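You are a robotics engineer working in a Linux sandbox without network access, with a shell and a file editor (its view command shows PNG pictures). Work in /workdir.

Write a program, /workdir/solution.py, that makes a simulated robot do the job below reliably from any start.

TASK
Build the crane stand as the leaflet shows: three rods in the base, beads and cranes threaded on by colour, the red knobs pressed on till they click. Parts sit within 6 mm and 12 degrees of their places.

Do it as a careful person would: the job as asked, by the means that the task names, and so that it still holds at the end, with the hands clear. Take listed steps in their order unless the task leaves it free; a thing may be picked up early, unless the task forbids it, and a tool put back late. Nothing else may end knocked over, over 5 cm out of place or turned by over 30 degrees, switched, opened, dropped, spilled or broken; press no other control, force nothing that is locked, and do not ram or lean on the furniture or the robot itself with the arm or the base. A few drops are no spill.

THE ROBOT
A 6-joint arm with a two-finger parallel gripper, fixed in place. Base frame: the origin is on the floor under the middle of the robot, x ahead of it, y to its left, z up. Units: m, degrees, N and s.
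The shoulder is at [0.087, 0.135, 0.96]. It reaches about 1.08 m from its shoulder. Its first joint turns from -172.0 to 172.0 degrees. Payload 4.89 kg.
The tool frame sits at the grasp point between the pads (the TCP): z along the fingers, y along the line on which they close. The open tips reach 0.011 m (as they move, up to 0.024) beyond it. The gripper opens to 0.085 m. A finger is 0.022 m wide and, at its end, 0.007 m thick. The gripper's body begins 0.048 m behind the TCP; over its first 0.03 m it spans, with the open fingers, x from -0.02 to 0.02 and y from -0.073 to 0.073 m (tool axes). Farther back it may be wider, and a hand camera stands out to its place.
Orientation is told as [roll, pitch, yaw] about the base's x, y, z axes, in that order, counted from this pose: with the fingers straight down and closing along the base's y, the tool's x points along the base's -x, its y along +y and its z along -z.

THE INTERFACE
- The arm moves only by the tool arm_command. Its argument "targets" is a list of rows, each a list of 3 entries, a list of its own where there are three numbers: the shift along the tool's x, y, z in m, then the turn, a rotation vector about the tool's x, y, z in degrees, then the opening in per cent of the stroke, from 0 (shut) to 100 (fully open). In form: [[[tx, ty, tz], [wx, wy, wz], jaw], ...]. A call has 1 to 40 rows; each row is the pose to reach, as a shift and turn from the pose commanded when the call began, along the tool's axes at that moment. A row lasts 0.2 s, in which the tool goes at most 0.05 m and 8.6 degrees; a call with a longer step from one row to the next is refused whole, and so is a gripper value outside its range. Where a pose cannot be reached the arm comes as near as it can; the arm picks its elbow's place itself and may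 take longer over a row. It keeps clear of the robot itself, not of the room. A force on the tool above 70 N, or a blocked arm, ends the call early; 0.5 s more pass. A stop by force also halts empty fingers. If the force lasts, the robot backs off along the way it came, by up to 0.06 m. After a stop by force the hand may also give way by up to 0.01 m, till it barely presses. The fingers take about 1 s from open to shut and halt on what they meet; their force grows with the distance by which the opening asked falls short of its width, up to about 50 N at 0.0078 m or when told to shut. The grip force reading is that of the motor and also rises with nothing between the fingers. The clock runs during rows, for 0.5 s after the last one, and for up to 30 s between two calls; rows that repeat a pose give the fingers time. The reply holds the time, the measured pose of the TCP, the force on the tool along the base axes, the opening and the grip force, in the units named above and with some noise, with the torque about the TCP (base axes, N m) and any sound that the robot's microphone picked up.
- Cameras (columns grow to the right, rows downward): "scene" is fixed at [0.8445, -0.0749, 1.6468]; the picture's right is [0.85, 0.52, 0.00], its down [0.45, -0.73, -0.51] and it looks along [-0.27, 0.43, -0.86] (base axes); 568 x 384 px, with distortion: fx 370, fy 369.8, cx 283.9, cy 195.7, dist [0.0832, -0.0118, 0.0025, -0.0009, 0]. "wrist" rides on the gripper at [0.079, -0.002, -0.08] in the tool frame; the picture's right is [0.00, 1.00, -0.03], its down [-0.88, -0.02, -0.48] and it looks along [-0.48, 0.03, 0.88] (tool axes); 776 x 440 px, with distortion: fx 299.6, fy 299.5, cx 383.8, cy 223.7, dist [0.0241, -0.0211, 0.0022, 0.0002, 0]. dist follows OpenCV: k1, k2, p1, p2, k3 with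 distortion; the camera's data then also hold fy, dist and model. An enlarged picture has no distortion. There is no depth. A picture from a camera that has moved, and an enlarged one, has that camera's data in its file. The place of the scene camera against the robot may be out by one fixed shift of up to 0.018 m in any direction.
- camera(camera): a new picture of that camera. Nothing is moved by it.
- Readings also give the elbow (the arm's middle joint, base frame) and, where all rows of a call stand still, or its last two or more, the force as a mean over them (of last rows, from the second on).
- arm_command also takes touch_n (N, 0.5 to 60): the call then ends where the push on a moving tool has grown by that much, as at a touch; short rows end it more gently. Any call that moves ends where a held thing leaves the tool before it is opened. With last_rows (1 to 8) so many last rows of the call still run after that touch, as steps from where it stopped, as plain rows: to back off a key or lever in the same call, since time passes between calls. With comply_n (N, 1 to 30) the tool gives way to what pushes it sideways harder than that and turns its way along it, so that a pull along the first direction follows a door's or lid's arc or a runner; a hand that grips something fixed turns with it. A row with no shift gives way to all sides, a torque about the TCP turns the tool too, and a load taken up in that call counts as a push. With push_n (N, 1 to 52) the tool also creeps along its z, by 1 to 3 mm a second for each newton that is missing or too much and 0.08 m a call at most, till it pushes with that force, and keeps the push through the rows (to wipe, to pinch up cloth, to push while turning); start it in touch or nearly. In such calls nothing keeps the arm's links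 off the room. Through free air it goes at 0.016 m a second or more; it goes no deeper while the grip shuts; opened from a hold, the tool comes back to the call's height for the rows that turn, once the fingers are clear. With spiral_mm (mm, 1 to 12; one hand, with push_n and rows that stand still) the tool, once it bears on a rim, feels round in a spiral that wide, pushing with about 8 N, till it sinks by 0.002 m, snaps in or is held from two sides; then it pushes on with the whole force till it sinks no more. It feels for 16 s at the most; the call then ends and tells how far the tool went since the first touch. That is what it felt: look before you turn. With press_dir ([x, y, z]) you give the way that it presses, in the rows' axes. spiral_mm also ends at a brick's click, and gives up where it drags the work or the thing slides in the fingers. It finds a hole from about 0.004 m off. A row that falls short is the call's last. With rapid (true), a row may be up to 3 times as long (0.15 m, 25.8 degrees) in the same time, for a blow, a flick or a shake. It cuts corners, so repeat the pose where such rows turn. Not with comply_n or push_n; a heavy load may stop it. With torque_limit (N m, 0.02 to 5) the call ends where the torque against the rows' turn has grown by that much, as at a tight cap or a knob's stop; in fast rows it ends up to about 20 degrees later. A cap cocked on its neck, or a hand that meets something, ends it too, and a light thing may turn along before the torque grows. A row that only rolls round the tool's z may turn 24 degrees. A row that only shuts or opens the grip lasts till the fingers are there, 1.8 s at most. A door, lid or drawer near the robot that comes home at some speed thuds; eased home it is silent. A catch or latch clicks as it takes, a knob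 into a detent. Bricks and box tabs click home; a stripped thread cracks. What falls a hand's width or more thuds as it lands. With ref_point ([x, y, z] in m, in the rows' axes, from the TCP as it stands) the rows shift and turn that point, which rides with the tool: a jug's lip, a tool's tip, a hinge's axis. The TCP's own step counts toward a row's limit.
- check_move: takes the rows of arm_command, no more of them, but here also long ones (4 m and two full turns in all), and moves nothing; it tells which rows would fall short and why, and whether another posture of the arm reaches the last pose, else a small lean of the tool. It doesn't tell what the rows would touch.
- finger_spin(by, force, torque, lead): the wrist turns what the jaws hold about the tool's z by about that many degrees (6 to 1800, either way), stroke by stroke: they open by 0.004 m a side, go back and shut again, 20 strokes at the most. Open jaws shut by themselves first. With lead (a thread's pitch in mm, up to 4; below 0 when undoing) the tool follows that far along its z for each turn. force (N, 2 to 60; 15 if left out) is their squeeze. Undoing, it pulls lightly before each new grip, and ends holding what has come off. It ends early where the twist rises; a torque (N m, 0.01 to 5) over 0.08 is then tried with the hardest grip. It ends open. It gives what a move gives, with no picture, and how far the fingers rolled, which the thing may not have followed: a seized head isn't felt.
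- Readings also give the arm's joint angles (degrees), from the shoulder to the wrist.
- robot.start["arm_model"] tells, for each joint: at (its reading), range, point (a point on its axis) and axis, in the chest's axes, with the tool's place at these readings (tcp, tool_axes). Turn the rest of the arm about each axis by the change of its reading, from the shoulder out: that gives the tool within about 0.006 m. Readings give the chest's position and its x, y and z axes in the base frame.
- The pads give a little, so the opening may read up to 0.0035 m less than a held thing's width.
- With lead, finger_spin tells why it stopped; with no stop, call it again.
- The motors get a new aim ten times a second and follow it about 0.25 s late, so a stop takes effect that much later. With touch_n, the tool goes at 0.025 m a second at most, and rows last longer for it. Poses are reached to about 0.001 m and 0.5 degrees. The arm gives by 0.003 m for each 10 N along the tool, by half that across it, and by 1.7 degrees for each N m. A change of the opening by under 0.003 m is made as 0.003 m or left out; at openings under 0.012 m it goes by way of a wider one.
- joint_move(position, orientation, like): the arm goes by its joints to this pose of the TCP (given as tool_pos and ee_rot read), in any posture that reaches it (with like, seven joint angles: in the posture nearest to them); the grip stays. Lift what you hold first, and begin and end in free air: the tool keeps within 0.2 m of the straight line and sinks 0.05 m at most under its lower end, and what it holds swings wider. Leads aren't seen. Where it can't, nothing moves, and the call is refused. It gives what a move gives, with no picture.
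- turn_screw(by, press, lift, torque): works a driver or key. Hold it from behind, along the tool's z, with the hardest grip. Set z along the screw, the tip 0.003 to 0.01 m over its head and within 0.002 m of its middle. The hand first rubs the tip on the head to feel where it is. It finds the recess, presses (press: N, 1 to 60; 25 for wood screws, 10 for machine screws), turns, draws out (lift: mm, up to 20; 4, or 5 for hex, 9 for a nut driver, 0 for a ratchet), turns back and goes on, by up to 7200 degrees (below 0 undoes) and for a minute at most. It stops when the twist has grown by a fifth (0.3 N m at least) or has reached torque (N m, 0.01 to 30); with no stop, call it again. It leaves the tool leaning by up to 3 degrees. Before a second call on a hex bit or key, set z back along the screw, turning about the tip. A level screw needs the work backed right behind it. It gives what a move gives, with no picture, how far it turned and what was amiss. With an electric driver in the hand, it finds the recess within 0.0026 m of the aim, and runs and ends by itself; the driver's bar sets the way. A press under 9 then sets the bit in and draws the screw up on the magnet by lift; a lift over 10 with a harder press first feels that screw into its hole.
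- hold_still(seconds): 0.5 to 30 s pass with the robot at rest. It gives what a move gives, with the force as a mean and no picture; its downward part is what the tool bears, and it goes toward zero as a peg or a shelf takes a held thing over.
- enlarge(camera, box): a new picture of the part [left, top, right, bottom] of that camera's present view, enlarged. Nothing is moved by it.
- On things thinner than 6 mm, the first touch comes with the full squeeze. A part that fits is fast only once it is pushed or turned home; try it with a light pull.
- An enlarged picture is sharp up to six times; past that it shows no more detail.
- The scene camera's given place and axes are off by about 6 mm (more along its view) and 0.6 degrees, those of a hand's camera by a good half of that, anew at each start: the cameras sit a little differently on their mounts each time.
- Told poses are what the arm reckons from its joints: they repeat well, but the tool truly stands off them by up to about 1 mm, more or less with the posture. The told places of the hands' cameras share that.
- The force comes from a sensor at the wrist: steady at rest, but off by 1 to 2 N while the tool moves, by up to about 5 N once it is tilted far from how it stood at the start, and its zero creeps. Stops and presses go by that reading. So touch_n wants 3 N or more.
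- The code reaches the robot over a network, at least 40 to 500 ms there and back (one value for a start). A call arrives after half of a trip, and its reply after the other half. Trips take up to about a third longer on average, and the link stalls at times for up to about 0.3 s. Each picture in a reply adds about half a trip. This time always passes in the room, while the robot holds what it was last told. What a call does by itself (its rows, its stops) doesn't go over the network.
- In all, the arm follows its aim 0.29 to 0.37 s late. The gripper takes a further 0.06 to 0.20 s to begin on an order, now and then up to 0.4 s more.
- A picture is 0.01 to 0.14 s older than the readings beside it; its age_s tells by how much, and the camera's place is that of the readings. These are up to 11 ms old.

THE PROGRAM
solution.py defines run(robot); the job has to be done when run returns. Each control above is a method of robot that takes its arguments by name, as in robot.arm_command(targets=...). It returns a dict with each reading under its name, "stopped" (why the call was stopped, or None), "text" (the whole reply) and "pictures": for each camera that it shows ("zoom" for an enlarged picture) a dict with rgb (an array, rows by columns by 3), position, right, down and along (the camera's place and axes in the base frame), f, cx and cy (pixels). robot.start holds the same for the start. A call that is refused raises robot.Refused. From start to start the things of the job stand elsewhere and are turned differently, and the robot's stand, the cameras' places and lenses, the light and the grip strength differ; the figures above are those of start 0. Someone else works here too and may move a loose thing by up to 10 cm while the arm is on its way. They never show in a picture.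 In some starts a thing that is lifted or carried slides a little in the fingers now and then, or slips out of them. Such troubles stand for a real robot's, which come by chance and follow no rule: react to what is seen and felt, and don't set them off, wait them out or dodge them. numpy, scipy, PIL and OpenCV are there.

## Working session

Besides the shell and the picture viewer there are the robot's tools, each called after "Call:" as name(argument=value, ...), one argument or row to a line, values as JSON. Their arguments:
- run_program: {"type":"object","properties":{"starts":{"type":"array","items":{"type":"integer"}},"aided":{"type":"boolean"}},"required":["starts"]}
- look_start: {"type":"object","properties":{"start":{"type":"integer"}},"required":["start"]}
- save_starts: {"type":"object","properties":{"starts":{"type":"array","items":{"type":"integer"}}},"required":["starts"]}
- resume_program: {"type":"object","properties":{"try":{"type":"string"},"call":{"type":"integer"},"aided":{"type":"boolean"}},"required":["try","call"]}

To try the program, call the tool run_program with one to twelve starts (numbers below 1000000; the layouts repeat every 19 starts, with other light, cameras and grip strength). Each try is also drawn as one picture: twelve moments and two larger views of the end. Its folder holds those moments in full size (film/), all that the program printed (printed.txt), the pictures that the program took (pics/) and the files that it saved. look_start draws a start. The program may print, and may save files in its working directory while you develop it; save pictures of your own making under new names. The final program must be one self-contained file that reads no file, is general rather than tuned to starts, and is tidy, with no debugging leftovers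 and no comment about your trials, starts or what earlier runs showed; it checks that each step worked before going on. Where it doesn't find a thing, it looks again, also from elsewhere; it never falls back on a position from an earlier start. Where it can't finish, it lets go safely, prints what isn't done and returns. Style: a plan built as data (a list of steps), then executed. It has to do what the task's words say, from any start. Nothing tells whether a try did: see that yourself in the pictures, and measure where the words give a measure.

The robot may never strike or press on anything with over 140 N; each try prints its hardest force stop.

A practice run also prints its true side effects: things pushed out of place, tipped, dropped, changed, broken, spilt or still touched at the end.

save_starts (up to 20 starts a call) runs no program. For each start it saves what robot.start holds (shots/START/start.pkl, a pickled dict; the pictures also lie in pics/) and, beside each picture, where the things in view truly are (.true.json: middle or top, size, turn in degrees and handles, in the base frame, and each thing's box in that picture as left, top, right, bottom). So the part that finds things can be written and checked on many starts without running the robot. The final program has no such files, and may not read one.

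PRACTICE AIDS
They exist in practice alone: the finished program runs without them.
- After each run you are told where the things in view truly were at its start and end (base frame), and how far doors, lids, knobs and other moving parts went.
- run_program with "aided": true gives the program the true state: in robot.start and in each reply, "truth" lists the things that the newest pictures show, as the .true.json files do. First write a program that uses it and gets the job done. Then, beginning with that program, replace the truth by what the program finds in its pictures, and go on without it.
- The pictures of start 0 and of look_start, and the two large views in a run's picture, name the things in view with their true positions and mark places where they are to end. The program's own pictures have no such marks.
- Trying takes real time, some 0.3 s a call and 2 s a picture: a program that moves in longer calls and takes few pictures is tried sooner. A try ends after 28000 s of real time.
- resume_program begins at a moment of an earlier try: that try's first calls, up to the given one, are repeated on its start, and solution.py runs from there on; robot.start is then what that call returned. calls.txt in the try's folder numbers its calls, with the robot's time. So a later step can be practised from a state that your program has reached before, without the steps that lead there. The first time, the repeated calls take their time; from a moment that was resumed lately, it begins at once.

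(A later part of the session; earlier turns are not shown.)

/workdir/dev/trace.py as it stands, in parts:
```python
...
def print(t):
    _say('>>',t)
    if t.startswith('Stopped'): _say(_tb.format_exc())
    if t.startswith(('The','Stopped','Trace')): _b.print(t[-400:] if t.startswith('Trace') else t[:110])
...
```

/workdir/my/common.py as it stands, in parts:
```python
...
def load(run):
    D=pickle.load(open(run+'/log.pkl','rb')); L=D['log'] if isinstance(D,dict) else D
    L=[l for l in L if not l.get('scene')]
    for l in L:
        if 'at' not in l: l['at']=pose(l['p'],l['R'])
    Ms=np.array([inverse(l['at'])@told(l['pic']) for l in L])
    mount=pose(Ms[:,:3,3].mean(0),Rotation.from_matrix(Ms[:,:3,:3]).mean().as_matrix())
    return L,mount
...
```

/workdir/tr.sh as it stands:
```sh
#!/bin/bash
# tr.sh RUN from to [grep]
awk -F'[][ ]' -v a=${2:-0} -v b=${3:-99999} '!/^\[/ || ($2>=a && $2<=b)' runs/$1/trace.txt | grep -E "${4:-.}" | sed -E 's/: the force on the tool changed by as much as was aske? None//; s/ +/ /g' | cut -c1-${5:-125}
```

```bash
cd /workdir && cat src/c_vision.py
```

```text
# ---------------------------------------------------------------- pictures

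@lru_cache(maxsize=64)
def finger_shape(gap):
    return Shape([t for low, high in finger_boxes(gap) for t in cuboid(low - 0.3, high + 0.3)])


class Picture:
    """A wrist picture without distortion, and where camera and hand stood."""

    def __init__(self, shot, camera, hand, gap, cast=(1, 1, 1)):
        self.rgb, self.f = shot["rgb"], shot["f"]
        self.centre = np.array([shot["cx"], shot["cy"]])
        if "dist" in shot:
            lens = np.array([[self.f, 0, shot["cx"]], [0, shot["fy"], shot["cy"]], [0, 0, 1]])
            square = lens.copy()
            square[1, 1] = self.f
            maps = cv2.initUndistortRectifyMap(lens, np.array(shot["dist"], float), None, square,
                                               self.rgb.shape[1::-1], cv2.CV_32FC1)
            self.rgb = cv2.remap(self.rgb, *maps, cv2.INTER_CUBIC, borderMode=cv2.BORDER_REPLICATE)
        self.size = np.array(self.rgb.shape[1::-1])
        self.camera, self.hand, self.gap, self.cast = camera, hand, gap, np.float32(cast)
        self.smooth = cv2.GaussianBlur(self.rgb.astype(np.float32), (0, 0), 1.0) / self.cast
        self.fingers = finger_shape(round(gap, 4))

    def coarse(self, point, pixels_per_mm):
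        """This picture with no more than the given detail at a point."""
        factor = int(round(self.pixels_per_metre(point) * MM / pixels_per_mm))
        if factor < 2:
            return self
        width, height = self.size // factor
        rgb = cv2.resize(self.rgb[:height * factor, :width * factor], (width, height),
                         interpolation=cv2.INTER_AREA)
        cx, cy = (self.centre + 0.5) / factor - 0.5
        return Picture({"rgb": rgb, "f": self.f / factor, "cx": cx, "cy": cy},
                       self.camera, self.hand, self.gap, self.cast)

    def in_frame(self, frame):
        """This picture with the camera and the hand counted from another frame."""
        shot = {"rgb": self.rgb, "f": self.f, "cx": self.centre[0], "cy": self.centre[1]}
        return Picture(shot, *inverse(frame) @ [self.camera, self.hand], self.gap, self.cast)

    @property
    def eye(self):
        return self.camera[:3, 3]

    def project(self, points):
        p = apply(inverse(self.camera), points)
        return self.centre + self.f * p[..., :2] / np.maximum(p[..., 2:], 1e-3)

    def rays(self, pixels):
        flat = (np.asarray(pixels, float) - self.centre) / self.f
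        return unit(np.insert(flat, 2, 1, axis=-1)) @ self.camera[:3, :3].T

    def pixels_per_metre(self, point):
        return self.f / max(apply(inverse(self.camera), point)[2], 0.02)

    def frames(self, pixels, margin=2):
        return ((pixels >= margin) & (pixels < self.size - 1 - margin)).all(-1)

    def shows(self, points, margin=2):
        """Which points are in the picture and not behind a finger."""
        points = np.atleast_2d(points)
        return self.frames(self.project(points), margin) & ~self.fingers.hides(
            apply(inverse(self.hand), self.eye), apply(inverse(self.hand), points))

    def silhouette(self, shape, place):
        mask = np.zeros(self.rgb.shape[:2], np.uint8)
        for corners in np.clip(self.project(apply(place, shape.triangles)), -8000, 8000):
            cv2.fillConvexPoly(mask, np.round(corners).astype(np.int32), 1)
        return mask

    @cached_property
    def clear(self):
        """1 where no finger is in the way."""
        hidden = cv2.dilate(self.silhouette(self.fingers, self.hand), np.ones((7, 7)))
        return 1 - hidden.astype(np.float32)

    @cached_property
    def shade(self):
        """Log brightness, counted from the picture's median."""
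        shade = np.log(self.smooth.mean(2) + 8)
        return shade - np.median(shade[self.clear > 0])

    def dark_spots(self, near, size):
        """How much each pixel belongs to a dark patch that is smaller than this size, 0 to 1."""
        width = int(size * self.pixels_per_metre(near)) | 1
        disc = cv2.getStructuringElement(cv2.MORPH_ELLIPSE, (width, width))
        return ramp(cv2.morphologyEx(self.shade, cv2.MORPH_BLACKHAT, disc), 0.05, 0.5)

    @cached_property
    def hsv(self):
        return cv2.split(cv2.cvtColor(self.smooth, cv2.COLOR_RGB2HSV))

    def likeness(self, hue, spread=14.0, printed=False):
        """How much each pixel looks like a strong colour of this hue, 0 to 1.

        Warm hues lie close together and near to that of wood, so they are judged more strictly.
        """
        h, s, v = self.hsv
        palest = 0.22 if printed else 0.4 if 15 < hue < 90 else 0.28
        off = np.abs(wrap(h - hue)) / (spread if hue < 90 else 2 * spread)
        return ramp(off, 1.33, 0.67) * ramp(s, palest, palest + 0.17) * ramp(v, 15, 30)


def sample(image, pixels):
    """The image's values at these (sub)pixels."""
    flat = np.asarray(pixels, np.float32).reshape(-1, 2)
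    grid = np.resize(flat, (len(flat) // 1024 + 1, 1024, 2))
    values = cv2.remap(image, grid, None, cv2.INTER_LINEAR, borderMode=cv2.BORDER_REPLICATE)
    values = values.reshape((-1,) + image.shape[2:])[:len(flat)]
    return values.reshape(np.shape(pixels)[:-1] + image.shape[2:])


# ---------------------------------------------------------------- fitting shapes to pictures

@dataclass
class Fit:
    """A fitted place. score and worst are the share of the shape's edges that was seen, in
    all and in the worst picture; evidence counts the edges seen against those missed."""
    place: np.ndarray
    score: float
    worst: float = 0.0
    evidence: float = -np.inf
    scale: float = 1.0


class Match:
    """The edges of one shape, laid over one picture; others are (shape, place) in its way."""

    def __init__(self, shape, picture, hue=None, others=()):
        self.shape, self.picture, self.others = shape, picture, others
        self.colour = None if hue is None else picture.likeness(hue, 20.0)
        self.points = self.pixels = self.normals = self.rim = None

    def lay(self, place, count=260):
        picture = self.picture
        points, across, rim = self.shape.outline(
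            apply(np.linalg.inv(place), picture.eye), count)
        world = apply(place, points)
        keep = self.visible(world)
        self.points, self.rim = points[keep], rim[keep]
        self.pixels = picture.project(world[keep])
        along = np.cross(across[keep] @ place[:3, :3].T, unit(world[keep] - picture.eye))
        self.normals = unit(picture.project(world[keep] + MM * along) - self.pixels) @ [[0, 1], [-1, 0]]

    def visible(self, points):
        keep = self.picture.shows(points)
        for shape, place in self.others:
            local = inverse(place)
            keep &= ~shape.hides(apply(local, self.picture.eye), apply(local, points))
        return keep

    def strength(self, pixels):
        """Edge contrast at pixels (points by tries), raw and as a merit from 0 to 1."""
        normals, image = self.normals[:, None], self.picture.smooth
        tangents = normals[..., ::-1] * (1, -1)
        contrast = norm(sample(image, pixels + normals) - sample(image, pixels - normals))
        askew = norm(sample(image, pixels + tangents) - sample(image, pixels - tangents))
        clean = np.maximum(contrast - askew, 0)
        merit = clean / (clean + 10)
        if self.colour is not None:
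            rise = sample(self.colour, pixels + 3 * normals) - sample(self.colour, pixels - 4 * normals)
            merit *= np.where(self.rim[:, None], 0.45 + 0.55 * np.clip(2 * rise, -0.5, 1), 1)
        return contrast, merit

    def snap(self, reach):
        """Each point's offset to the likeliest edge across it, and that edge's merit."""
        offsets = np.arange(-int(reach) - 1, int(reach) + 2)
        contrast, merit = self.strength(
            self.pixels[:, None] + offsets[:, None] * self.normals[:, None])
        left, mid, right = contrast[:, :-2], contrast[:, 1:-1], contrast[:, 2:]
        merit = merit[:, 1:-1] * ((mid >= left) & (mid > right))
        pick = (np.arange(len(merit)),
                np.argmax(merit * np.exp(-0.7 * (offsets[1:-1] / reach) ** 2), 1))
        fraction = (right - left) / np.maximum(2 * (2 * mid - left - right), 1e-6)
        return offsets[1:-1][pick[1]] + np.clip(fraction[pick], -1, 1), merit[pick]


def scan(matches, guess, reach, step):
    """The guess, shifted within a box (half sizes in m) to where most of its edges are seen."""
    ticks = [np.arange(-round(r / step), round(r / step) + 1) * step for r in np.broadcast_to(reach, 3)]
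    offsets = np.stack(np.meshgrid(*ticks), -1).reshape(-1, 3)
    merit = -norm(offsets)
    for match in matches:
        match.lay(guess, 70)
        if len(match.points):
            points = apply(guess, match.points)[:, None] + offsets
            merit = merit + match.strength(match.picture.project(points))[1].sum(0)
    return shifted(guess, offsets[np.argmax(merit)])


def refine(matches, guess, shift_sd, turn_sd, reaches=(10, 5, 3, 2), frame=None, scale_sd=0.0):
    """Moves a shape from a guessed place until its edges lie on the pictures' edges.

    shift_sd (m) and turn_sd (degrees) say how far off the guess may be along and
    about the axes of `frame`, which by default are the base's, at the shape's origin.
    """
    frame = pose(guess[:3, 3]) if frame is None else frame
    spread = np.r_[np.broadcast_to(shift_sd, 3), np.radians(np.broadcast_to(turn_sd, 3)), scale_sd]
    local, state = inverse(frame) @ guess, np.zeros(7)

    def moved():
        x = state * spread
        return pose(x[:3], Rotation.from_rotvec(x[3:6]).as_matrix() * (1 + x[6])) @ local

    for reach in reaches:
        planes = []
        for match in matches:
            match.lay(frame @ moved())
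            if len(match.points) < 8:
                continue
            offset, merit = match.snap(reach)
            picture, found = match.picture, match.pixels + offset[:, None] * match.normals
            normal = unit(np.cross(picture.rays(found),
                                   picture.rays(found + match.normals[:, ::-1] * (1, -1))))
            depth = apply(inverse(picture.camera) @ frame @ moved(), match.points)[:, 2:]
            normal = normal @ frame[:3, :3] * picture.f / depth
            planes.append((match.points, normal, normal @ apply(inverse(frame), picture.eye), merit))
        if not planes:
            return Fit(guess, 0.0)
        points, normal, level, merit = (np.concatenate(column) for column in zip(*planes))
        for softness in (reach, reach / 2, reach / 4, reach / 4):
            at = apply(moved(), points)
            miss, lever = np.sum(normal * at, 1) - level, at - (state * spread)[:3]
            slope = np.c_[normal, np.cross(lever, normal), np.sum(lever * normal, 1)] * spread
            weighted = slope.T * merit ** 2 / (1 + (miss / softness) ** 2) ** 2
            state -= np.linalg.solve(weighted @ slope + np.eye(7), weighted @ miss + state)
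    place, scale = frame @ moved(), 1 + state[6] * scale_sd
    hits = np.minimum(2 * merit, 1) * (np.abs(miss) < 1.5)
    worst = min(part.mean() for part in np.split(hits, np.cumsum([len(p[0]) for p in planes])[:-1]))
    return Fit(pose(place[:3, 3], place[:3, :3] / scale), hits.mean(), worst, np.sum(hits - 0.4), scale)


def reconcile(matches, fit):
    """A fit that splits the difference where the pictures disagree by a hair."""
    at = fit.place[:3, 3]
    fits = [refine([match], fit.place, (MM, MM, 0), 0, (6, 4, 3, 2),
                   pose(at, swing(UP, at - match.picture.eye))) for match in matches]
    fits = [single for single in fits if single.score] or [fit]
    scores = [single.score for single in fits]
    return Fit(np.mean([single.place for single in fits], 0), np.mean(scores), min(scores))


class PadMatch(Match):
    """The pads' light sides against the dark fingers."""

    def __init__(self, picture, wider=0.0):
        super().__init__(Shape(pad_mesh(picture.gap + wider)), picture)

    def visible(self, points):
        return self.picture.frames(self.picture.project(points))

    def strength(self, pixels):
        contrast, merit = super().strength(pixels)
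        step, image = 1.5 * self.normals[:, None], self.picture.smooth
        rise = (sample(image, pixels + step) - sample(image, pixels - step)).sum(-1)
        return contrast, merit * np.where(rise > 0, 1, 0.2)


def fit_pads(narrow, wide):
    """Where the pads are seen, in two pictures whose camera is given in the tool frame.
    Their ends show faintly and the gap reads with noise, so several guesses are compared."""
    rough = [PadMatch(picture.coarse(np.zeros(3), 1.3)) for picture in (narrow, wide)]
    guess = refine(rough, scan(rough, pose(), 13 * MM, MM), 3 * MM, 0, (3, 2)).place
    pairs = [[PadMatch(narrow, wider), PadMatch(wide)] for wider in np.linspace(-0.8, 0.8, 5) * MM]
    fits = [refine(pair, shifted(guess, slide * UP), 3 * MM, 0.15, (6, 4, 3, 2))
            for pair in pairs for slide in np.arange(-7, 8) * MM]
    return max(fits, key=lambda fit: fit.score)


def colour_cast(picture, pads):
    """The light's colour, as a factor for each channel. Only half of the grey pads' tint
    is counted, since the table throws its own colour on them."""
    middles = np.reshape(pad_mesh(picture.gap), (-1, 3, 3)).mean(1) * MM
    grey = sample(cv2.blur(picture.smooth, (7, 7)), picture.project(apply(pads, middles))).mean(0)
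    return np.sqrt(grey / grey.mean())
```

```bash
cd /workdir && ./tr.sh 040_start2037 276 412 . 170; ls runs/040_start2037 | tr '\n' ' ' | cut -c1-1500; ls runs/040_start2037/film; sed -n '336,362p' runs/040_start2037/calls.txt | cut -c1-100
```

```text
[278 108s] inplace red crane True 0.75/0.74 [ 0.21 -0.24 1.92] [ 0.25 0.56 -0.17]
[278 109s] inplace yellow crane True 0.79/0.77 [-0.01 -0.06 1.86] [ 0.17 0.48 -0.07]
[278 109s] inplace green crane True 0.73/0.71 [-0.44 -1.08 1.73] [0.74 0.35 0.11]
[278 109s] STEP put the purple crane (left)
[283 112s] measure purple crane score 0.83/0.81 at [ 30.46 758.23 757.88] lean 0.6 yaw 84.6 moved [-0.6 -1.21 0.91]
[283 113s] take cost 1 tilt -1 skew 0 open 21.0 in [ 0. 0. 38.] q [ 82. 47. 75. 122. 90. -3.]
[286 113s] taken gap 11.20 width 10.99
[291 113s] shape score 0.84/0.84 at [174.59 554.21 899.55] lean 0.7 yaw -0.0 moved [ 0.08 0.38 -1.4 ]
[292 113s] load kept purple crane 0.73 [-0.13 0. -0.1 ] [ 0.01 -0.06 -0.04]
[294 113s] lower True (0, 0) drop 0.0 vs seat [0.36 0.32 2.07] F [-0.7 0.4 4.5] q [ 65. 17. 107. 124. 90. 10.]
[298 113s] inplace purple crane True 0.59/0.59 [-0.22 0.66 0.01] [ 0.97 -0.22 -0.02]
[298 113s] STEP put the blue crane (middle)
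[303 117s] measure blue crane score 0.81/0.81 at [-95.48 670.57 757.7 ] lean 0.7 yaw 84.7 moved [-0.73 -0.55 0.45]
[303 117s] take cost 1 tilt -1 skew 0 open 21.0 in [ 0. 0. 38.] q [ 92. 39. 90. 130. 90. 7.]
[306 117s] taken gap 11.20 width 10.99
[311 117s] shape score 0.70/0.58 at [241.75 647.45 900.2 ] lean 0.6 yaw -0.0 moved [ 0.12 0.07 -0.2 ]
[312 117s] load NONE blue crane 0.27 [0. 0. 0.] [0. 0. 0.]
[314 117s] ! stopped in row 18 [-0.2 -0.8 1.8] [241.9 647. 910.8]
[314 117s] lower True (0, 0) drop 0.0 vs seat [ 0.27 -0.41 7.84] F [-0.2 -0.8 1.8] q [ 63. 29. 88. 117. 90. 8.]
[318 118s] inplace blue crane True 0.70/0.70 [ 0.28 -0.23 0. ] [ 0.49 0.05 -29.1 ]
[318 118s] STEP put the orange crane (right)
[323 122s] measure orange crane score 0.78/0.77 at [ 11.69 560.63 757.63] lean 0.9 yaw 84.7 moved [ 0.12 -0.45 1.3 ]
[323 122s] take cost 1 tilt -1 skew 0 open 21.0 in [ 0. 0. 38.] q [ 81. 26. 113. 140. 90. -3.]
[326 122s] taken gap 11.20 width 10.99
[331 123s] shape score 0.89/0.89 at [308.3 740.7 901.14] lean 0.2 yaw -0.0 moved [-0.44 -0.05 0.92]
[332 123s] load kept orange crane 0.71 [-0.14 -0. -0.1 ] [-0. -0.03 0.23]
[334 123s] lower True (0, 0) drop 0.0 vs seat [-0.09 0.05 0.61] F [ 0.5 -0.3 1.3] q [ 62. 44. 63. 107. 90. 7.]
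[338 123s] inplace orange crane True 0.79/0.79 [ 0.36 0.01 -0. ] [ 0.78 0.01 -0.31]
[338 123s] STEP put the knob (left)
[343 126s] measure knob score 0.82/0.78 at [514.74 448.1 749.63] lean 0.0 yaw -0.0 moved [-0.46 -0.67 -0.4 ]
[343 126s] take cost 0 tilt 0 skew 0 open 27.5 in [ 0. 0. 30.] q [ 32. 36. 100. 136. 90. 2.]
[346 126s] taken gap 17.20 width 17.47
[346 126s] low way 18 [-215.8 66.87 27.03] grip 20.2
[351 127s] inplace purple crane True 0.74/0.74 [-0.5 -0.42 2.51] [ 0.45 -0.38 0.28]
[351 127s] shape score 0.74/0.74 at [174.1 553.66 901.32] lean 0.5 yaw 0.0 moved [ 0.35 0.25 -0.74]
[352 127s] load kept knob 0.86 [-0.05 -0.01 -0.04] [ 0.01 0.01 -0. ]
[352 127s] bore True 
[354 127s] lower True (0, 0) drop 0.0 vs seat [-0.17 -0.11 -0.96] F [-0.5 0.3 2. ] q [ 65. 16. 106. 122. 90. 5.]
[358 127s] inplace knob True 0.81/0.81 [-0.94 -0.43 -0. ] [0. 0. 0.]
[358 127s] STEP press the knob (left)
[365 127s] ! snap [-0.4 0. 13. ] [174.2 553.9 936. ]
[367 127s] STEP put the knob (middle)
[372 129s] measure knob score 0.95/0.93 at [675.75 557.13 756.95] lean 0.0 yaw 0.0 moved [ 0.47 -0.23 -1.93]
[372 130s] take cost 0 tilt -0 skew 0 open 27.5 in [ 0. 0. 30.] q [ 33. 58. 56. 114. 90. 3.]
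[375 130s] taken gap 17.20 width 17.47
[375 130s] low way 20 [-293.34 60.87 20.18] grip 20.1
[380 130s] inplace blue crane True 0.73/0.72 [ 0.07 -0.61 1.38] [ 0.21 -0.42 -0.16]
[380 130s] shape score 0.78/0.77 at [241.47 647.11 901. ] lean 0.4 yaw 0.0 moved [-0.09 0.44 -0.57]
[381 130s] load kept knob 0.79 [-0.13 0.01 -0.11] [-0. 0. 0.]
[381 130s] bore True 
[383 130s] lower True (0, 0) drop 0.0 vs seat [-0.19 0.01 -1.49] F [-0.5 -0.5 1.4] q [ 63. 29. 87. 116. 90. 2.]
[387 131s] inplace knob True 0.89/0.89 [-1.36 -0.41 -0. ] [0. 0. 0.]
[387 131s] STEP press the knob (middle)
[395 131s] ! snap [ 0.1 -0.4 16.8] [241.3 647.5 936. ]
[397 131s] STEP put the knob (right)
[402 133s] measure knob score 0.95/0.94 at [602.01 524.24 757.09] lean 0.0 yaw -0.0 moved [ 0.29 -0.4 -1.52]
[402 133s] take cost 0 tilt -0 skew 0 open 27.5 in [ 0. 0. 30.] q [ 34. 48. 76. 124. 90. 4.]
[405 133s] taken gap 17.20 width 17.47
[405 133s] low way 16 [-169.72 162.27 19.81] grip 20.1
[410 134s] inplace orange crane False 0.13/0.12 [-1.07 -0.67 -2.91] [ 0.05 -0.23 -85.63]
 File "solution.py", line 2447, in run
 builder.do(to_do[0])
 ~~~~~~~~~~^^^^^^^^^^
 File "solution.py", line 2483, in new
 g=after(*a,**k); next(g); r=old(*a,**k)
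 ~~~^^^^^^^^
 File "solution.py", line 2160, in do
 return action(step)
 File "solution.py", line 2175, in put
 views = self.insert(post).views[:1]
 ~~~~~~~~~~~^^^^^^
 File "solution.py", line 2309, in insert
 self.find_post(post)
 ~~~~~~~~~~~~~~^^^^^^
 File "solution.py", line 2329, in find_post
 raise CannotFinish(f"the {POST_NAMES[post]} {'hole' if kind == 'rod' else 'rod'} is not to be seen")
<run_path>.CannotFinish: the right rod is not to be seen
calls.pkl calls.txt film film.png ov_021_reg.jpg ov_027_reg.jpg ov_032_m_rod.jpg ov_032_shape.jpg ov_040_shape.jpg ov_041_load.jpg ov_047_shape.jpg ov_052_m_rod.jpg ov_052_shape.jpg ov_060_shape.jpg ov_061_load.jpg ov_067_shape.jpg ov_072_m_rod.jpg ov_072_shape.jpg ov_080_shape.jpg ov_081_load.jpg ov_087_shape.jpg ov_092_m_bead.jpg ov_100_shape.jpg ov_101_load.jpg ov_107_in_bead.jpg ov_112_m_bead.jpg ov_120_shape.jpg ov_121_load.jpg ov_127_in_bead.jpg ov_132_m_bead.jpg ov_140_shape.jpg ov_141_load.jpg ov_147_in_bead.jpg ov_152_m_red_crane.jpg ov_160_shape.jpg ov_161_load.jpg ov_167_in_red_crane.jpg ov_172_m_yellow_crane.jpg ov_180_shape.jpg ov_181_load.jpg ov_187_in_yellow_crane.jpg ov_194_m_green_crane.jpg ov_203_shape.jpg ov_204_load.jpg ov_210_in_green_crane.jpg ov_215_m_bead.jpg ov_223_shape.jpg ov_224_load.jpg ov_230_in_bead.jpg ov_235_m_bead.jpg ov_243_shape.jpg ov_244_load.jpg ov_250_in_bead.jpg ov_255_m_bead.jpg ov_263_shape.jpg ov_264_load.jpg ov_270_in_bead.jpg ov_278_in_green_crane.jpg ov_278_in_red_crane.jpg ov_278_in_yellow_crane.jpg ov_283_m_purple_crane.jpg ov_291_shape.jpg ov_292_load.jpg ov_298_in_purple_crane.jpg ov_303_m_blue_crane.jpg ov_311_shape.jpg ov_312_load.jpg ov_318_in_blue_crane.jpg ov_323_m_orange_crane.jpg ov_331_shape.jpg ov_332_load.jpg ov_338_in_orange_crane.jpg ov_343_m_knob.jpg ov_351_in_purple_crane.jpg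 ov_351_shape.jpg ov_352_load.jpg ov_358_in_knob.jpg ov_372_m_knob.jpg ov_380_in_blue_crane.jpg ov_380_shape.jpg ov_381_load.jpg ov_387_in_
00_0s.png
01_26s.png
02_92s.png
03_122s.png
04_156s.png
05_201s.png
06_280s.png
07_352s.png
08_451s.png
09_559s.png
10_770s.png
11_895s.png
336 669.8 s arm_command
337 671.1 s arm_command
338 671.1 s enlarge
339 673.2 s arm_command
340 676.5 s arm_command
341 676.6 s enlarge
342 678.2 s arm_command
343 678.3 s enlarge
344 681.9 s arm_command
345 684.5 s arm_command
346 686.0 s arm_command
347 690.8 s arm_command
348 694.2 s arm_command
349 694.3 s enlarge
350 696.0 s arm_command
351 696.1 s enlarge
352 696.6 s enlarge
353 698.3 s arm_command
354 701.5 s arm_command
355 703.0 s arm_command
356 704.5 s arm_command
357 705.8 s arm_command
358 705.9 s enlarge
359 707.7 s arm_command
360 709.4 s arm_command
361 710.6 s arm_command
362 712.1 s arm_command
```

```bash
cd /workdir && cat src/g_bench.py src/f_arm.py
```

```text
# ---------------------------------------------------------------- what is known of the table

HOVER, LIFT = 14 * MM, 20 * MM


class Bench:
    """Where the things stand, and how far the hand stays from them."""

    def __init__(self, base, scale, leaflet):
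        self.base, self.scale, self.leaflet = base, scale, leaflet
        self.base_shape, self.sheet = Shape(base_mesh(), scale), Shape(sheet_mesh())
        self.base_skin, self.sheet_skin = self.base_shape.surface(7 * MM), self.sheet.surface(12 * MM)
        sorts = [Sort(kind, scale) for kind in ("rod", "bead", "knob", "ring", "peg")]
        sorts += [Sort("crane", scale, colour) for colour in CRANE_HUES]
        self.sorts = {sort.name: sort for sort in sorts}
        self.loose, self.stacks, self.clearings = [], [[], [], []], []
        self.extent = np.vstack([np.zeros(3), apply(base, self.base_shape.vertices),
                                 apply(leaflet, self.sheet.vertices)])

    def sorts_of(self, *kinds):
        return [sort for kind in kinds for sort in self.sorts.values() if sort.kind == kind]

    def mm(self, size):
        return size * MM * self.scale

    @property
    def table(self):
        return self.base[2, 3] - self.mm(BASE_SIZE[2])

    @property
    def built(self):
        return [part for stack in self.stacks for part in stack]

    def on_mat(self, point):
        return np.r_[point[:2], self.table + MAT_THICKNESS * MM]

    def over_base(self, points, margin_mm):
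        offsets = np.abs(apply(inverse(self.base), points))
        return (offsets < self.mm(np.array(BASE_SIZE) / 2 + margin_mm))[..., :2].all(-1)

    def may_be_loose(self, part):
        """Whether a sighting lies above the table, outside the base, and is no part of the stand."""
        ground = self.base[2, 3] if self.over_base(part.middle, -3) else self.table
        return (part.middle[2] > ground - 8 * MM
                and not any(built.sort is part.sort and overlap(built, part) for built in self.built))

    def has_strayed(self, part):
        """Whether a part has fallen over, or stands where it would get built in."""
        return not part.upright or norm(apply(self.base, self.base_skin) - part.middle).min() < 0.045

    def cranes_near(self, part, distance):
        return any(built.sort.kind == "crane" and norm(built.middle - part.middle) < distance
                   for built in self.built)

    def hole(self, post):
        if self.stacks[post]:
            return apply(self.stacks[post][0].place, self.mm(HOLE_DEPTH) * UP)
        return apply(self.base, (post - 1) * self.mm(HOLE_PITCH) * X_AXIS)

    def entry(self, post):
        """Where the next part goes in: the hole, or the tip of the rod in it."""
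        if not self.stacks[post]:
            return self.hole(post)
        rod = self.stacks[post][0]
        return apply(rod.place, rod.sort.length * UP)

    def seat(self, sort, post):
        """Where the lower end of the next part belongs."""
        hole, entry = self.hole(post), self.entry(post)
        if sort.kind in ("rod", "knob"):
            return entry - self.mm(HOLE_DEPTH if sort.kind == "rod" else KNOB_SET_DEPTH) * UP
        rise = self.mm(FOOT_LENGTH - HOLE_DEPTH) + sum(p.sort.length for p in self.stacks[post][1:])
        return hole + (entry - hole) * rise / (entry - hole)[2]

    def move_base(self, base):
        if base[:3, 0] @ self.base[:3, 0] < 0:
            base = base @ turn(UP, 180)
        for part in self.built:
            part.place = base @ inverse(self.base) @ part.place
        self.base = base

    def screens(self):
        """The big things, behind which no part is looked for."""
        printed = self.leaflet @ pose(7 * MM * Y_AXIS)
        return [(self.sheet, printed)] + [(part.sort.shape, part.place) for part in self.built]

    def props(self):
        """The base, set a little low so that it hides nothing that lies on it."""
        return [(self.base_shape, shifted(self.base, -4 * MM * UP))]

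    def obstacles(self, *without, wingspan=1.0):
        """Points on everything but the given parts; the leaflet is given more room higher up.
        The cranes may be counted narrower than they are, since they turn aside at a touch."""
        sheet = self.sheet_skin * 1.04 + 8 * MM * ramp(self.sheet_skin[:, 1:2], -0.04, 0.02) * UP
        narrowed = {"crane": (wingspan, wingspan, 1)}
        return np.vstack([apply(self.base, self.base_skin), apply(self.leaflet, sheet)] + [
            apply(part.place, part.sort.skin * narrowed.get(part.sort.kind, 1))
            for part in self.loose + self.built if part not in without])


def box_room(frame, boxes, cloud):
    """The least distance (0.03 at most) of boxes in a frame from points, and each box's bottom."""
    middles, halves = boxes.mean(1), np.diff(boxes, axis=1)[:, 0] / 2
    local = apply(inverse(frame), cloud)
    point, box = np.nonzero(cdist(local, middles) < norm(halves) + 0.03)
    return (norm(np.maximum(np.abs(local[point] - middles[box]) - halves[box], 0)).min(initial=0.03),
            apply(frame, middles)[:, 2] - halves @ np.abs(frame[2, :3]))


class Pilot:
    """Finds free poses and free ways for the hand."""

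    BONE_RADIUS, TIGHTEST = 0.062, 100

    def __init__(self, arm, eye, bench):
        self.arm, self.eye, self.bench, self.kinematics = arm, eye, bench, arm.kinematics
        camera = eye.mount[:3, 3] / MM
        self.body = np.array([[(-20, -45, -78), (20, 45, -48)], [(-57, -45, -160), (45, 45, -78)],
                              [(40, -22, -135), (camera[0], 22, -78)], [camera - 20, camera + 20]])

    def clearance(self, hand, gap, cloud, load=None):
        """The least distance of hand, wrist and load (a part in the tool frame) from the
        points, and of all but the fingertips from the mats; 0.03 at most."""
        mats = self.bench.table + MAT_THICKNESS * MM
        distance, bottoms = box_room(hand, np.concatenate([finger_boxes(gap), self.body]) * MM, cloud)
        bones = self.kinematics.solve(hand)[1][0]
        tall = cloud[cloud[:, 2] > bones[:, 2].min() - 0.1]
        rooms = [distance, np.delete(bottoms, FINGERTIP_BOXES).min() - mats,
                 cdist(tall, bones).min(initial=1) - self.BONE_RADIUS,
                 bones[:, 2].min() - self.BONE_RADIUS - self.bench.table]
        if load is not None:
            corners = load.sort.shape.vertices
            box = np.array([[corners.min(0), corners.max(0)]])
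            distance, bottoms = box_room(hand @ load.place, box, cloud)
            rooms += [distance, bottoms[0] - mats]
        return min(rooms)

    def overreach(self, hand):
        """How far hand and wrist stand out of the part of the room that is known to be free."""
        sides = heading(np.arange(0.0, 360, 15)).T
        points = np.vstack([apply(hand, self.eye.mount[:3, 3] * (0.5, 1, 1)), hand[:3, 3],
                            self.kinematics.solve(hand)[1][0, :3]])
        return max(((points @ sides).max(0) - (self.bench.extent @ sides).max(0)).max() - 0.06, 0)

    def route(self, goal, load):
        """A way from the present pose that is as low and direct as the things allow."""
        start, cloud, best = self.arm.aim, self.bench.obstacles(), (self.TIGHTEST, None)
        ends = [(end[:3, 3], self.clearance(end, self.arm.gap, cloud, load)) for end in (start, goal)]

        def tightness(hand):
            wanted = min(20 * MM, *(0.8 * room + 0.1 * norm(hand[:3, 3] - end) for end, room in ends))
            return max(wanted / max(self.clearance(hand, self.arm.gap, cloud, load), 0.02 * MM) - 1, 0)

        def corners(hand, height, pull, climb):
            """Up to a height and in toward the robot; straight up for as far as the climb."""
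            rise = max(height - hand[2, 3], 0)
            inward = unit((self.kinematics.hub - hand[:3, 3]) * (1, 1, 0))
            return [hand, shifted(hand, min(rise, climb) * UP), shifted(hand, rise * UP + pull * inward)]

        low = min(start[2, 3], goal[2, 3])
        bends = [(0, 0), *itertools.product((0.03, 0.08, 0.16, 0.26), (0, 0.14))]
        ways = [(low + rise, *bend) for rise in np.arange(0, 0.45, 0.03) for bend in bends]
        for way in sorted(ways, key=sum):
            stops = corners(start, *way) + corners(goal, *way)[::-1]
            legs = [(a, b) for a, b in zip(stops, stops[1:]) if not np.allclose(a, b, atol=1e-5)]
            probes = [hand for leg in legs for hand in self.kinematics.glide(*leg, 0.012)] + [goal]
            if not self.kinematics.reaches(probes[1:] + [goal]):
                continue
            for cost in itertools.accumulate(map(tightness, probes)):
                if cost > 0.9 * best[0]:
                    break
            else:
                best = cost, legs
            if best[0] < 0.1:
                break
        if best[1] is None:
            raise Setback("there is no free way for the hand")
        step = 0.03 if load is None else 0.02
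        return [hand for a, b in best[1] for hand in self.kinematics.glide(a, b, step) + [b]] or [goal]

    def go(self, goal, load=None):
        self.arm.fly(self.route(goal, load))

    def is_free(self, hand, gap, cloud, load=None):
        return self.kinematics.reaches(hand) and self.clearance(hand, gap, cloud, load) > 9 * MM

    def low_way(self, post, load):
        """Poses that lift a load just clear of the mat and carry it level toward a post,
        to where it can still rise freely; none if there is no room for that."""
        bench, aim, gap, cloud = self.bench, self.arm.aim, self.arm.gap, self.bench.obstacles()
        height = Part(load.sort, aim @ load.place).lowest - bench.on_mat(aim[:3, 3])[2]
        start, goal, ends = shifted(aim, max(LIFT - height, LIFT / 2) * UP), bench.hole(post), []

        def is_free(hand, room=8 * MM):
            return self.kinematics.reaches(hand) and self.clearance(hand, gap, cloud, load) > room

        def to_go(hand):
            return norm((hand[:3, 3] - goal)[:2])

        for mark in line_points(goal, bench.leaflet[:3, 3], 0.06):
            level = straight(start, pose(np.r_[mark[:2], start[2, 3]], start[:3, :3]), 0.012)
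            ends += list(itertools.takewhile(is_free, [start] + level))[:-1]
        for end in sorted(ends, key=to_go):
            if to_go(end) < to_go(start) - 0.02 and all(is_free(shifted(end, rise * UP), 0.025)
                                                        for rise in np.arange(0.18, 0.03, -0.02)):
                return straight(aim, start, 5 * MM) + self.kinematics.glide(start, end, 0.02)
        return []

    def viewpoints(self, hand, gap, target, load=None):
        """Two free poses above this one, from which the target is seen from two sides."""
        cloud, found = self.bench.obstacles(), []
        across = unit(hand[:3, 1] * (1, 1, 0))
        back = np.cross(across, UP)
        for rise, ahead, side in itertools.product((0.012, 0.045, 0.09), (0.02, -0.025),
                                                   (0.035, -0.035, 0.085, -0.085)):
            view = shifted(hand, rise * UP + ahead * back + side * across)
            hidden = load is not None and load.sort.shape.hides(
                apply(inverse(load.place), self.eye.mount[:3, 3]),
                apply(inverse(view @ load.place), target + 4 * MM * np.vstack([np.eye(3), -np.eye(3)]))
            ).any()
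            if hidden or not self.eye.sees(view, gap, target) or not self.is_free(view, gap, cloud, load):
                continue
            for other in found:
                if abs((view - other)[:3, 3] @ across) > 0.045:
                    return sorted([other, view], key=lambda T: norm((T - self.arm.aim)[:3, 3]))
            found.append(view)
        return None

    def lookouts(self, point, distance, swerve=0, low=False):
        """Views of a point from left to right; the low ones show what lies under the cranes."""
        ways = ((-60, 40), (-20, 34), (20, 34), (60, 40)) if low else ((-40, 62), (0, 82), (40, 62))
        return [self.lookout(point, distance, side + swerve, elevation) for side, elevation in ways]

    def lookout(self, point, distance, side, elevation):
        """A free pose whose camera looks at a point from about this direction, or None."""
        cloud, homeward = self.bench.obstacles(), bearing(self.kinematics.hub - point)
        for aside, flatter, farther in itertools.product((0, 20, -20), (0, 12, -12, 24, -24), (1, 1.25)):
            around, slope = homeward + side + aside, np.radians(elevation - flatter)
            camera = point + distance * farther * (heading(around) * np.cos(slope) + UP * np.sin(slope))
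            axes = hand_axes(around, elevation - flatter - 74)
            hand = pose(camera - axes @ self.eye.mount[:3, 3], axes)
            if self.is_free(hand, WIDE_OPEN, cloud) and not self.overreach(hand):
                return hand
        return None


# ---------------------------------------------------------------- the arm and its camera

WIDE_OPEN = 0.085
ROWS_PER_CALL = 40
IDLE_SQUEEZE_N = 0.7


class Kinematics:
    """The arm's joints for given poses of the hand, with the elbow up."""

    def __init__(self, start):
        model, chest = start["arm_model"], np.array(start["chest position"])
        points, axes = np.array(model["point"]) + chest, np.array(model["axis"])
        across = unit(axes[1])
        wrist = points[5] + axes[5] * ((points[6] - points[5]) @ axes[5])
        self.hub = points[0]
        self.upper, self.fore, self.link = (
            norm(np.cross(b - a, across))
            for a, b in ((points[1], points[3]), (points[3], points[4]), (points[4], wrist)))
        self.side = (wrist - self.hub) @ across
        self.hand = norm(np.array(model["tcp"]) + chest - wrist)
        self.limits = np.delete(model["range"], 2, 0) + (5, -5)
        self.limits[2] = (18, 150)
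        self.limits[3] = (0, 235)
        self.limits[4] = (25, 155)

    def solve(self, hands):
        """The joint angles, and points along the wrist and the forearm."""
        hands = np.reshape(hands, (-1, 4, 4))
        x, z = hands[:, :3, 0], hands[:, :3, 2]
        wrist = hands[:, :3, 3] - self.hand * z
        arm = wrist - self.hub
        q1 = bearing(arm) - np.degrees(np.arcsin(np.clip(self.side / norm(arm[:, :2]), -1, 1)))
        out, across = heading(q1), heading(q1 + 90)
        link = unit(np.cross(z, across))
        knuckle = wrist - self.link * link
        r, h = np.sum((knuckle - self.hub) * out, 1), knuckle[:, 2] - self.hub[2]
        bend = np.arccos(np.clip((r * r + h * h - self.upper ** 2 - self.fore ** 2)
                                 / (2 * self.upper * self.fore), -1, 1))
        lean = np.arctan2(r, h) - np.arctan2(self.fore * np.sin(bend),
                                             self.upper + self.fore * np.cos(bend))
        q4 = np.degrees(lean + bend + np.arctan2(link[:, 2], np.sum(link * out, 1)))
        q6 = np.degrees(np.arctan2(np.sum(np.cross(x, link) * z, 1), -np.sum(link * x, 1)))
        joints = np.stack([q1, np.degrees(lean), np.degrees(bend), q4, angle_between(across, z), q6], 1)
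        elbow = self.hub + self.upper * (np.sin(lean)[:, None] * out + np.cos(lean)[:, None] * UP)
        forearm = np.linspace(knuckle - self.side * across, elbow, 6)
        return joints, np.stack([wrist + 0.06 * z, wrist, knuckle, *forearm[:4]], 1)

    def reaches(self, hands):
        """Whether the arm can go through these poses, one after the other."""
        joints = self.solve(hands)[0]
        return bool(((joints > self.limits[:, 0]) & (joints < self.limits[:, 1])).all()
                    and (np.abs(np.diff(joints, axis=0)) < 70).all())

    def glide(self, a, b, step):
        """Poses from a to b that ease in and out and keep the wrist off its stop."""
        joints = self.solve([a, b])[0]
        spin = np.diff(joints[:, 0] - joints[:, 5])[0]
        level = [swing(T[:3, 2], -UP) @ T[:3, 1] for T in (a, b)]
        spin += wrap(bearing(level[1]) - bearing(level[0]) - spin)
        rest = turn_vector((turn(UP, spin) @ a)[:3, :3].T @ b[:3, :3])
        way = b[:3, 3] - a[:3, 3]
        count = int(np.ceil(max(norm(way) / step, (abs(spin) + norm(rest)) / 5.6, 1)))
        shares = np.arange(1, count + 1) / count
        return [pose(a[:3, 3] + way * t, (turn(UP, spin * t) @ a @ turn(rest, norm(rest) * t))[:3, :3])
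                for t in shares ** 2 * (3 - 2 * shares)]


def straight(a, b, step):
    """Evenly spaced poses from a (left out) to b."""
    rest, way = turn_vector(a[:3, :3].T @ b[:3, :3]), b[:3, 3] - a[:3, 3]
    count = int(np.ceil(max(norm(way) / step, norm(rest) / 4, 1)))
    return [shifted(a @ turn(rest, norm(rest) * t), way * t) for t in np.arange(1, count + 1) / count]


class Arm:
    """Moves the hand along poses in the base frame and keeps the newest readings."""

    def __init__(self, robot):
        self.robot, self.kinematics = robot, Kinematics(robot.start)
        self.at = self.gap = self.squeeze = self.force = None
        self.clicks = 0
        self.note(robot.start)
        self.aim, self.opening = self.at, WIDE_OPEN

    def note(self, reply):
        axes = Rotation.from_euler("xyz", reply["ee_rot"], degrees=True).as_matrix()
        self.at = pose(reply["tool_pos"], axes @ np.diag([-1.0, 1.0, -1.0]))
        self.gap, self.squeeze = reply["finger_gap"], reply["grip_force"]
        self.force = np.array(reply.get("mean force", reply["force"]), float)
        self.listen(reply)

    def listen(self, reply):
        self.clicks += any(word in str(reply.get("heard")) for word in ("snap", "click"))
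        return reply

    def follow(self, poses, **options):
        """Goes through the poses; True if something stopped the hand on the way.
        A grip that only wavers also ends a call, so the fingers tell whether the part is gone."""
        for _ in range(len(poses) + 3):
            chunk = poses[:ROWS_PER_CALL]
            if not chunk:
                return False
            rows = [[step[:3, 3].tolist(), turn_vector(step[:3, :3]).tolist(),
                     float(100 * self.opening / WIDE_OPEN)] for step in inverse(self.aim) @ chunk]
            reply = self.robot.arm_command(targets=rows, **options)
            self.note(reply)
            stopped = reply["stopped"]
            self.aim = self.at if stopped else chunk[-1]
            if stopped and "left the tool" not in stopped:
                break
            if stopped and not self.holds():
                raise Slipped("it slipped out of the fingers")
            nearest = np.abs(chunk - self.at).sum((1, 2)).argmin()
            poses = poses[nearest if stopped else len(chunk):]
        return True

    def fly(self, poses):
        """Goes through free air, where the readings also tell what pose is commanded."""
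        if self.follow(poses):
            raise Setback("the hand was stopped on its way")
        shift = self.at[:3, 3] - self.aim[:3, 3]
        twist = turn_vector(self.aim[:3, :3].T @ self.at[:3, :3])
        trust = 1.0 if norm(shift) > 1.5 * MM or norm(twist) > 0.8 else 0.2
        self.aim = shifted(self.aim @ turn(twist, trust * norm(twist)), trust * shift)

    def back_off(self):
        self.follow(straight(self.aim, self.aim @ pose(-0.05 * UP), 0.01))

    def set_gap(self, gap):
        if abs(gap - self.opening) > 0.1 * MM:
            self.opening = float(np.clip(gap, 0, WIDE_OPEN))
            self.follow([self.aim] * 2)

    def holds(self):
        return self.gap > self.opening + 0.8 * MM and self.squeeze > IDLE_SQUEEZE_N

    def close_on(self, gap):
        """Whether the fingers meet something a little before this gap."""
        self.set_gap(gap)
        return self.holds() and self.gap < gap + 7 * MM


class Eye:
    """The wrist camera. Its true place on the hand is found from the look of the pads."""

    def __init__(self, robot, arm):
        self.robot, self.arm, self.lens = robot, arm, robot.start["pictures"]["wrist"]
        self.told_mounts = [inverse(arm.at) @ self.told(self.lens)]
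        self.mount, self.cast = self.told_mounts[0], np.ones(3)
        self.size = np.array(self.lens["rgb"].shape[1::-1])

    @staticmethod
    def told(shot):
        axes = np.array([shot["right"], shot["down"], shot["along"]]).T
        return pose(shot["position"], Rotation.from_matrix(axes).as_matrix())

    def pixel(self, hand, point):
        """Where a point appears in the whole picture, and its depth."""
        p = apply(inverse(hand @ self.mount), point)
        return self.lens["f"] * p[:2] / max(p[2], 1e-3) + (self.lens["cx"], self.lens["cy"]), p[2]

    def sees(self, hand, gap, point):
        pixel = self.pixel(hand, point)[0]
        around = apply(inverse(hand), point) + 3 * MM * np.vstack([np.eye(3), -np.eye(3)])
        return (((pixel > 25) & (pixel < self.size - 25)).all()
                and not finger_shape(round(gap, 3)).hides(self.mount[:3, 3], around).any())

    def shoot(self, point, field):
        if point is None:
            return self.arm.listen(self.robot.camera(camera="wrist"))["pictures"]["wrist"]
        pixel, depth = self.pixel(self.arm.at, point)
        half = self.size / 2 * np.clip(field * self.lens["f"] / depth / self.size[1], 1 / 6, 0.9)
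        middle = np.clip(pixel, half, self.size - half)
        box = [int(v) for v in (*(middle - half), *(middle + half))]
        return self.arm.listen(self.robot.enlarge(camera="wrist", box=box))["pictures"]["zoom"]

    def take(self, point=None, field=None):
        """The whole view, or one that is `field` metres high round a point."""
        shot = self.shoot(point, field)
        self.told_mounts.append(inverse(self.arm.at) @ self.told(shot))
        mean = np.mean(self.told_mounts, 0)
        hand = self.told(shot) @ inverse(pose(mean[:3, 3], Rotation.from_matrix(mean[:3, :3]).as_matrix()))
        return Picture(shot, hand @ self.mount, hand, self.arm.gap, self.cast)

    def calibrate(self):
        """Whether the pads were seen well enough."""
        pictures = []
        for gap, field in ((0.02, 0.05), (WIDE_OPEN, 0.085)):
            self.arm.set_gap(gap)
            shot = self.shoot(apply(self.arm.at, (0.011, 0, finger_reach(gap) - 0.019)), field)
            pictures.append(Picture(shot, self.told_mounts[0], pose(), self.arm.gap))
        pads = fit_pads(*pictures)
        if pads.score > GOOD_FIT:
            self.mount = inverse(pads.place) @ self.told_mounts[0]
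            self.cast = colour_cast(pictures[-1], pads.place)
        return pads.score > GOOD_FIT
```

```bash
cd /workdir && python - <<'E'
import cv2,numpy as np,glob
d='runs/040_start2037/'
ims=[cv2.imread(d+n) for n in ['ov_332_load.jpg','ov_338_in_orange_crane.jpg','ov_312_load.jpg','ov_318_in_blue_crane.jpg']]
print([i.shape for i in ims])
ims=[cv2.resize(i,(776,440)) for i in ims]
cv2.imwrite('/tmp/a.jpg',np.vstack([np.hstack(ims[:2]),np.hstack(ims[2:])]))
import pickle
s,L=pickle.load(open(d+'calls.pkl','rb'))
for i in range(333,342):
    n,k,e=L[i]
    print(i+1,n,len(k.get('targets',[])),np.round(np.array(e['tool_pos'])*1000,1) if 'tool_pos' in e else '',e.get('ee_rot'),e.get('finger_gap'),e.get('force'),e.get('heard'),e.get('stopped'))
    if i+1 in(339,340): print(np.round(np.array([t[0] for t in k['targets']])*1000).astype(int).tolist()[:12], np.round([t[1][2] for t in k['targets']])[:12])
E
```

```text
[(440, 776, 3), (440, 776, 3), (440, 776, 3), (440, 776, 3)]
334 arm_command 19 [308.3 740.7 904.7] [0.0, 0.1, 54.1] 0.0112 [0.5, -0.3, 1.3] None None
335 arm_command 2 [308.3 740.8 904.7] [0.0, 0.1, 54.1] 0.0196 [0.4, -0.2, 0.8] None None
336 arm_command 4 [308.3 740.9 948.8] [0.0, 0.1, 54.1] 0.0196 [-0.2, 0.1, 0.1] None None
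337 arm_command 3 [348.7 736.  972.7] [0.0, 0.1, 54.1] 0.0196 [-0.3, 0.1, 0.4] None None
338 enlarge 0  None None None None None
339 arm_command 2 [348.4 736.  972.8] [0.0, 0.1, 54.1] 0.0275 [-0.3, 0.0, 0.5] None None
[[0, 0, 0], [0, 0, 0]] [0. 0.]
340 arm_command 13 [514.5 488.7 818.9] [0.3, 0.0, 29.8] 0.0275 [-0.8, 0.5, 0.8] None None
[[2, -6, 3], [8, -21, 11], [16, -44, 24], [26, -73, 40], [38, -105, 58], [51, -140, 77], [64, -175, 96], [76, -207, 114], [86, -236, 130], [95, -259, 142], [100, -275, 151], [102, -280, 154]] [ 0.  2.  4.  6.  9. 12. 15. 18. 20. 22. 24. 24.]
341 enlarge 0  None None None None None
342 arm_command 4 [549.7 427.8 818.8] [-0.2, 0.0, 29.9] 0.0275 [-0.8, 0.0, 0.8] None None
```

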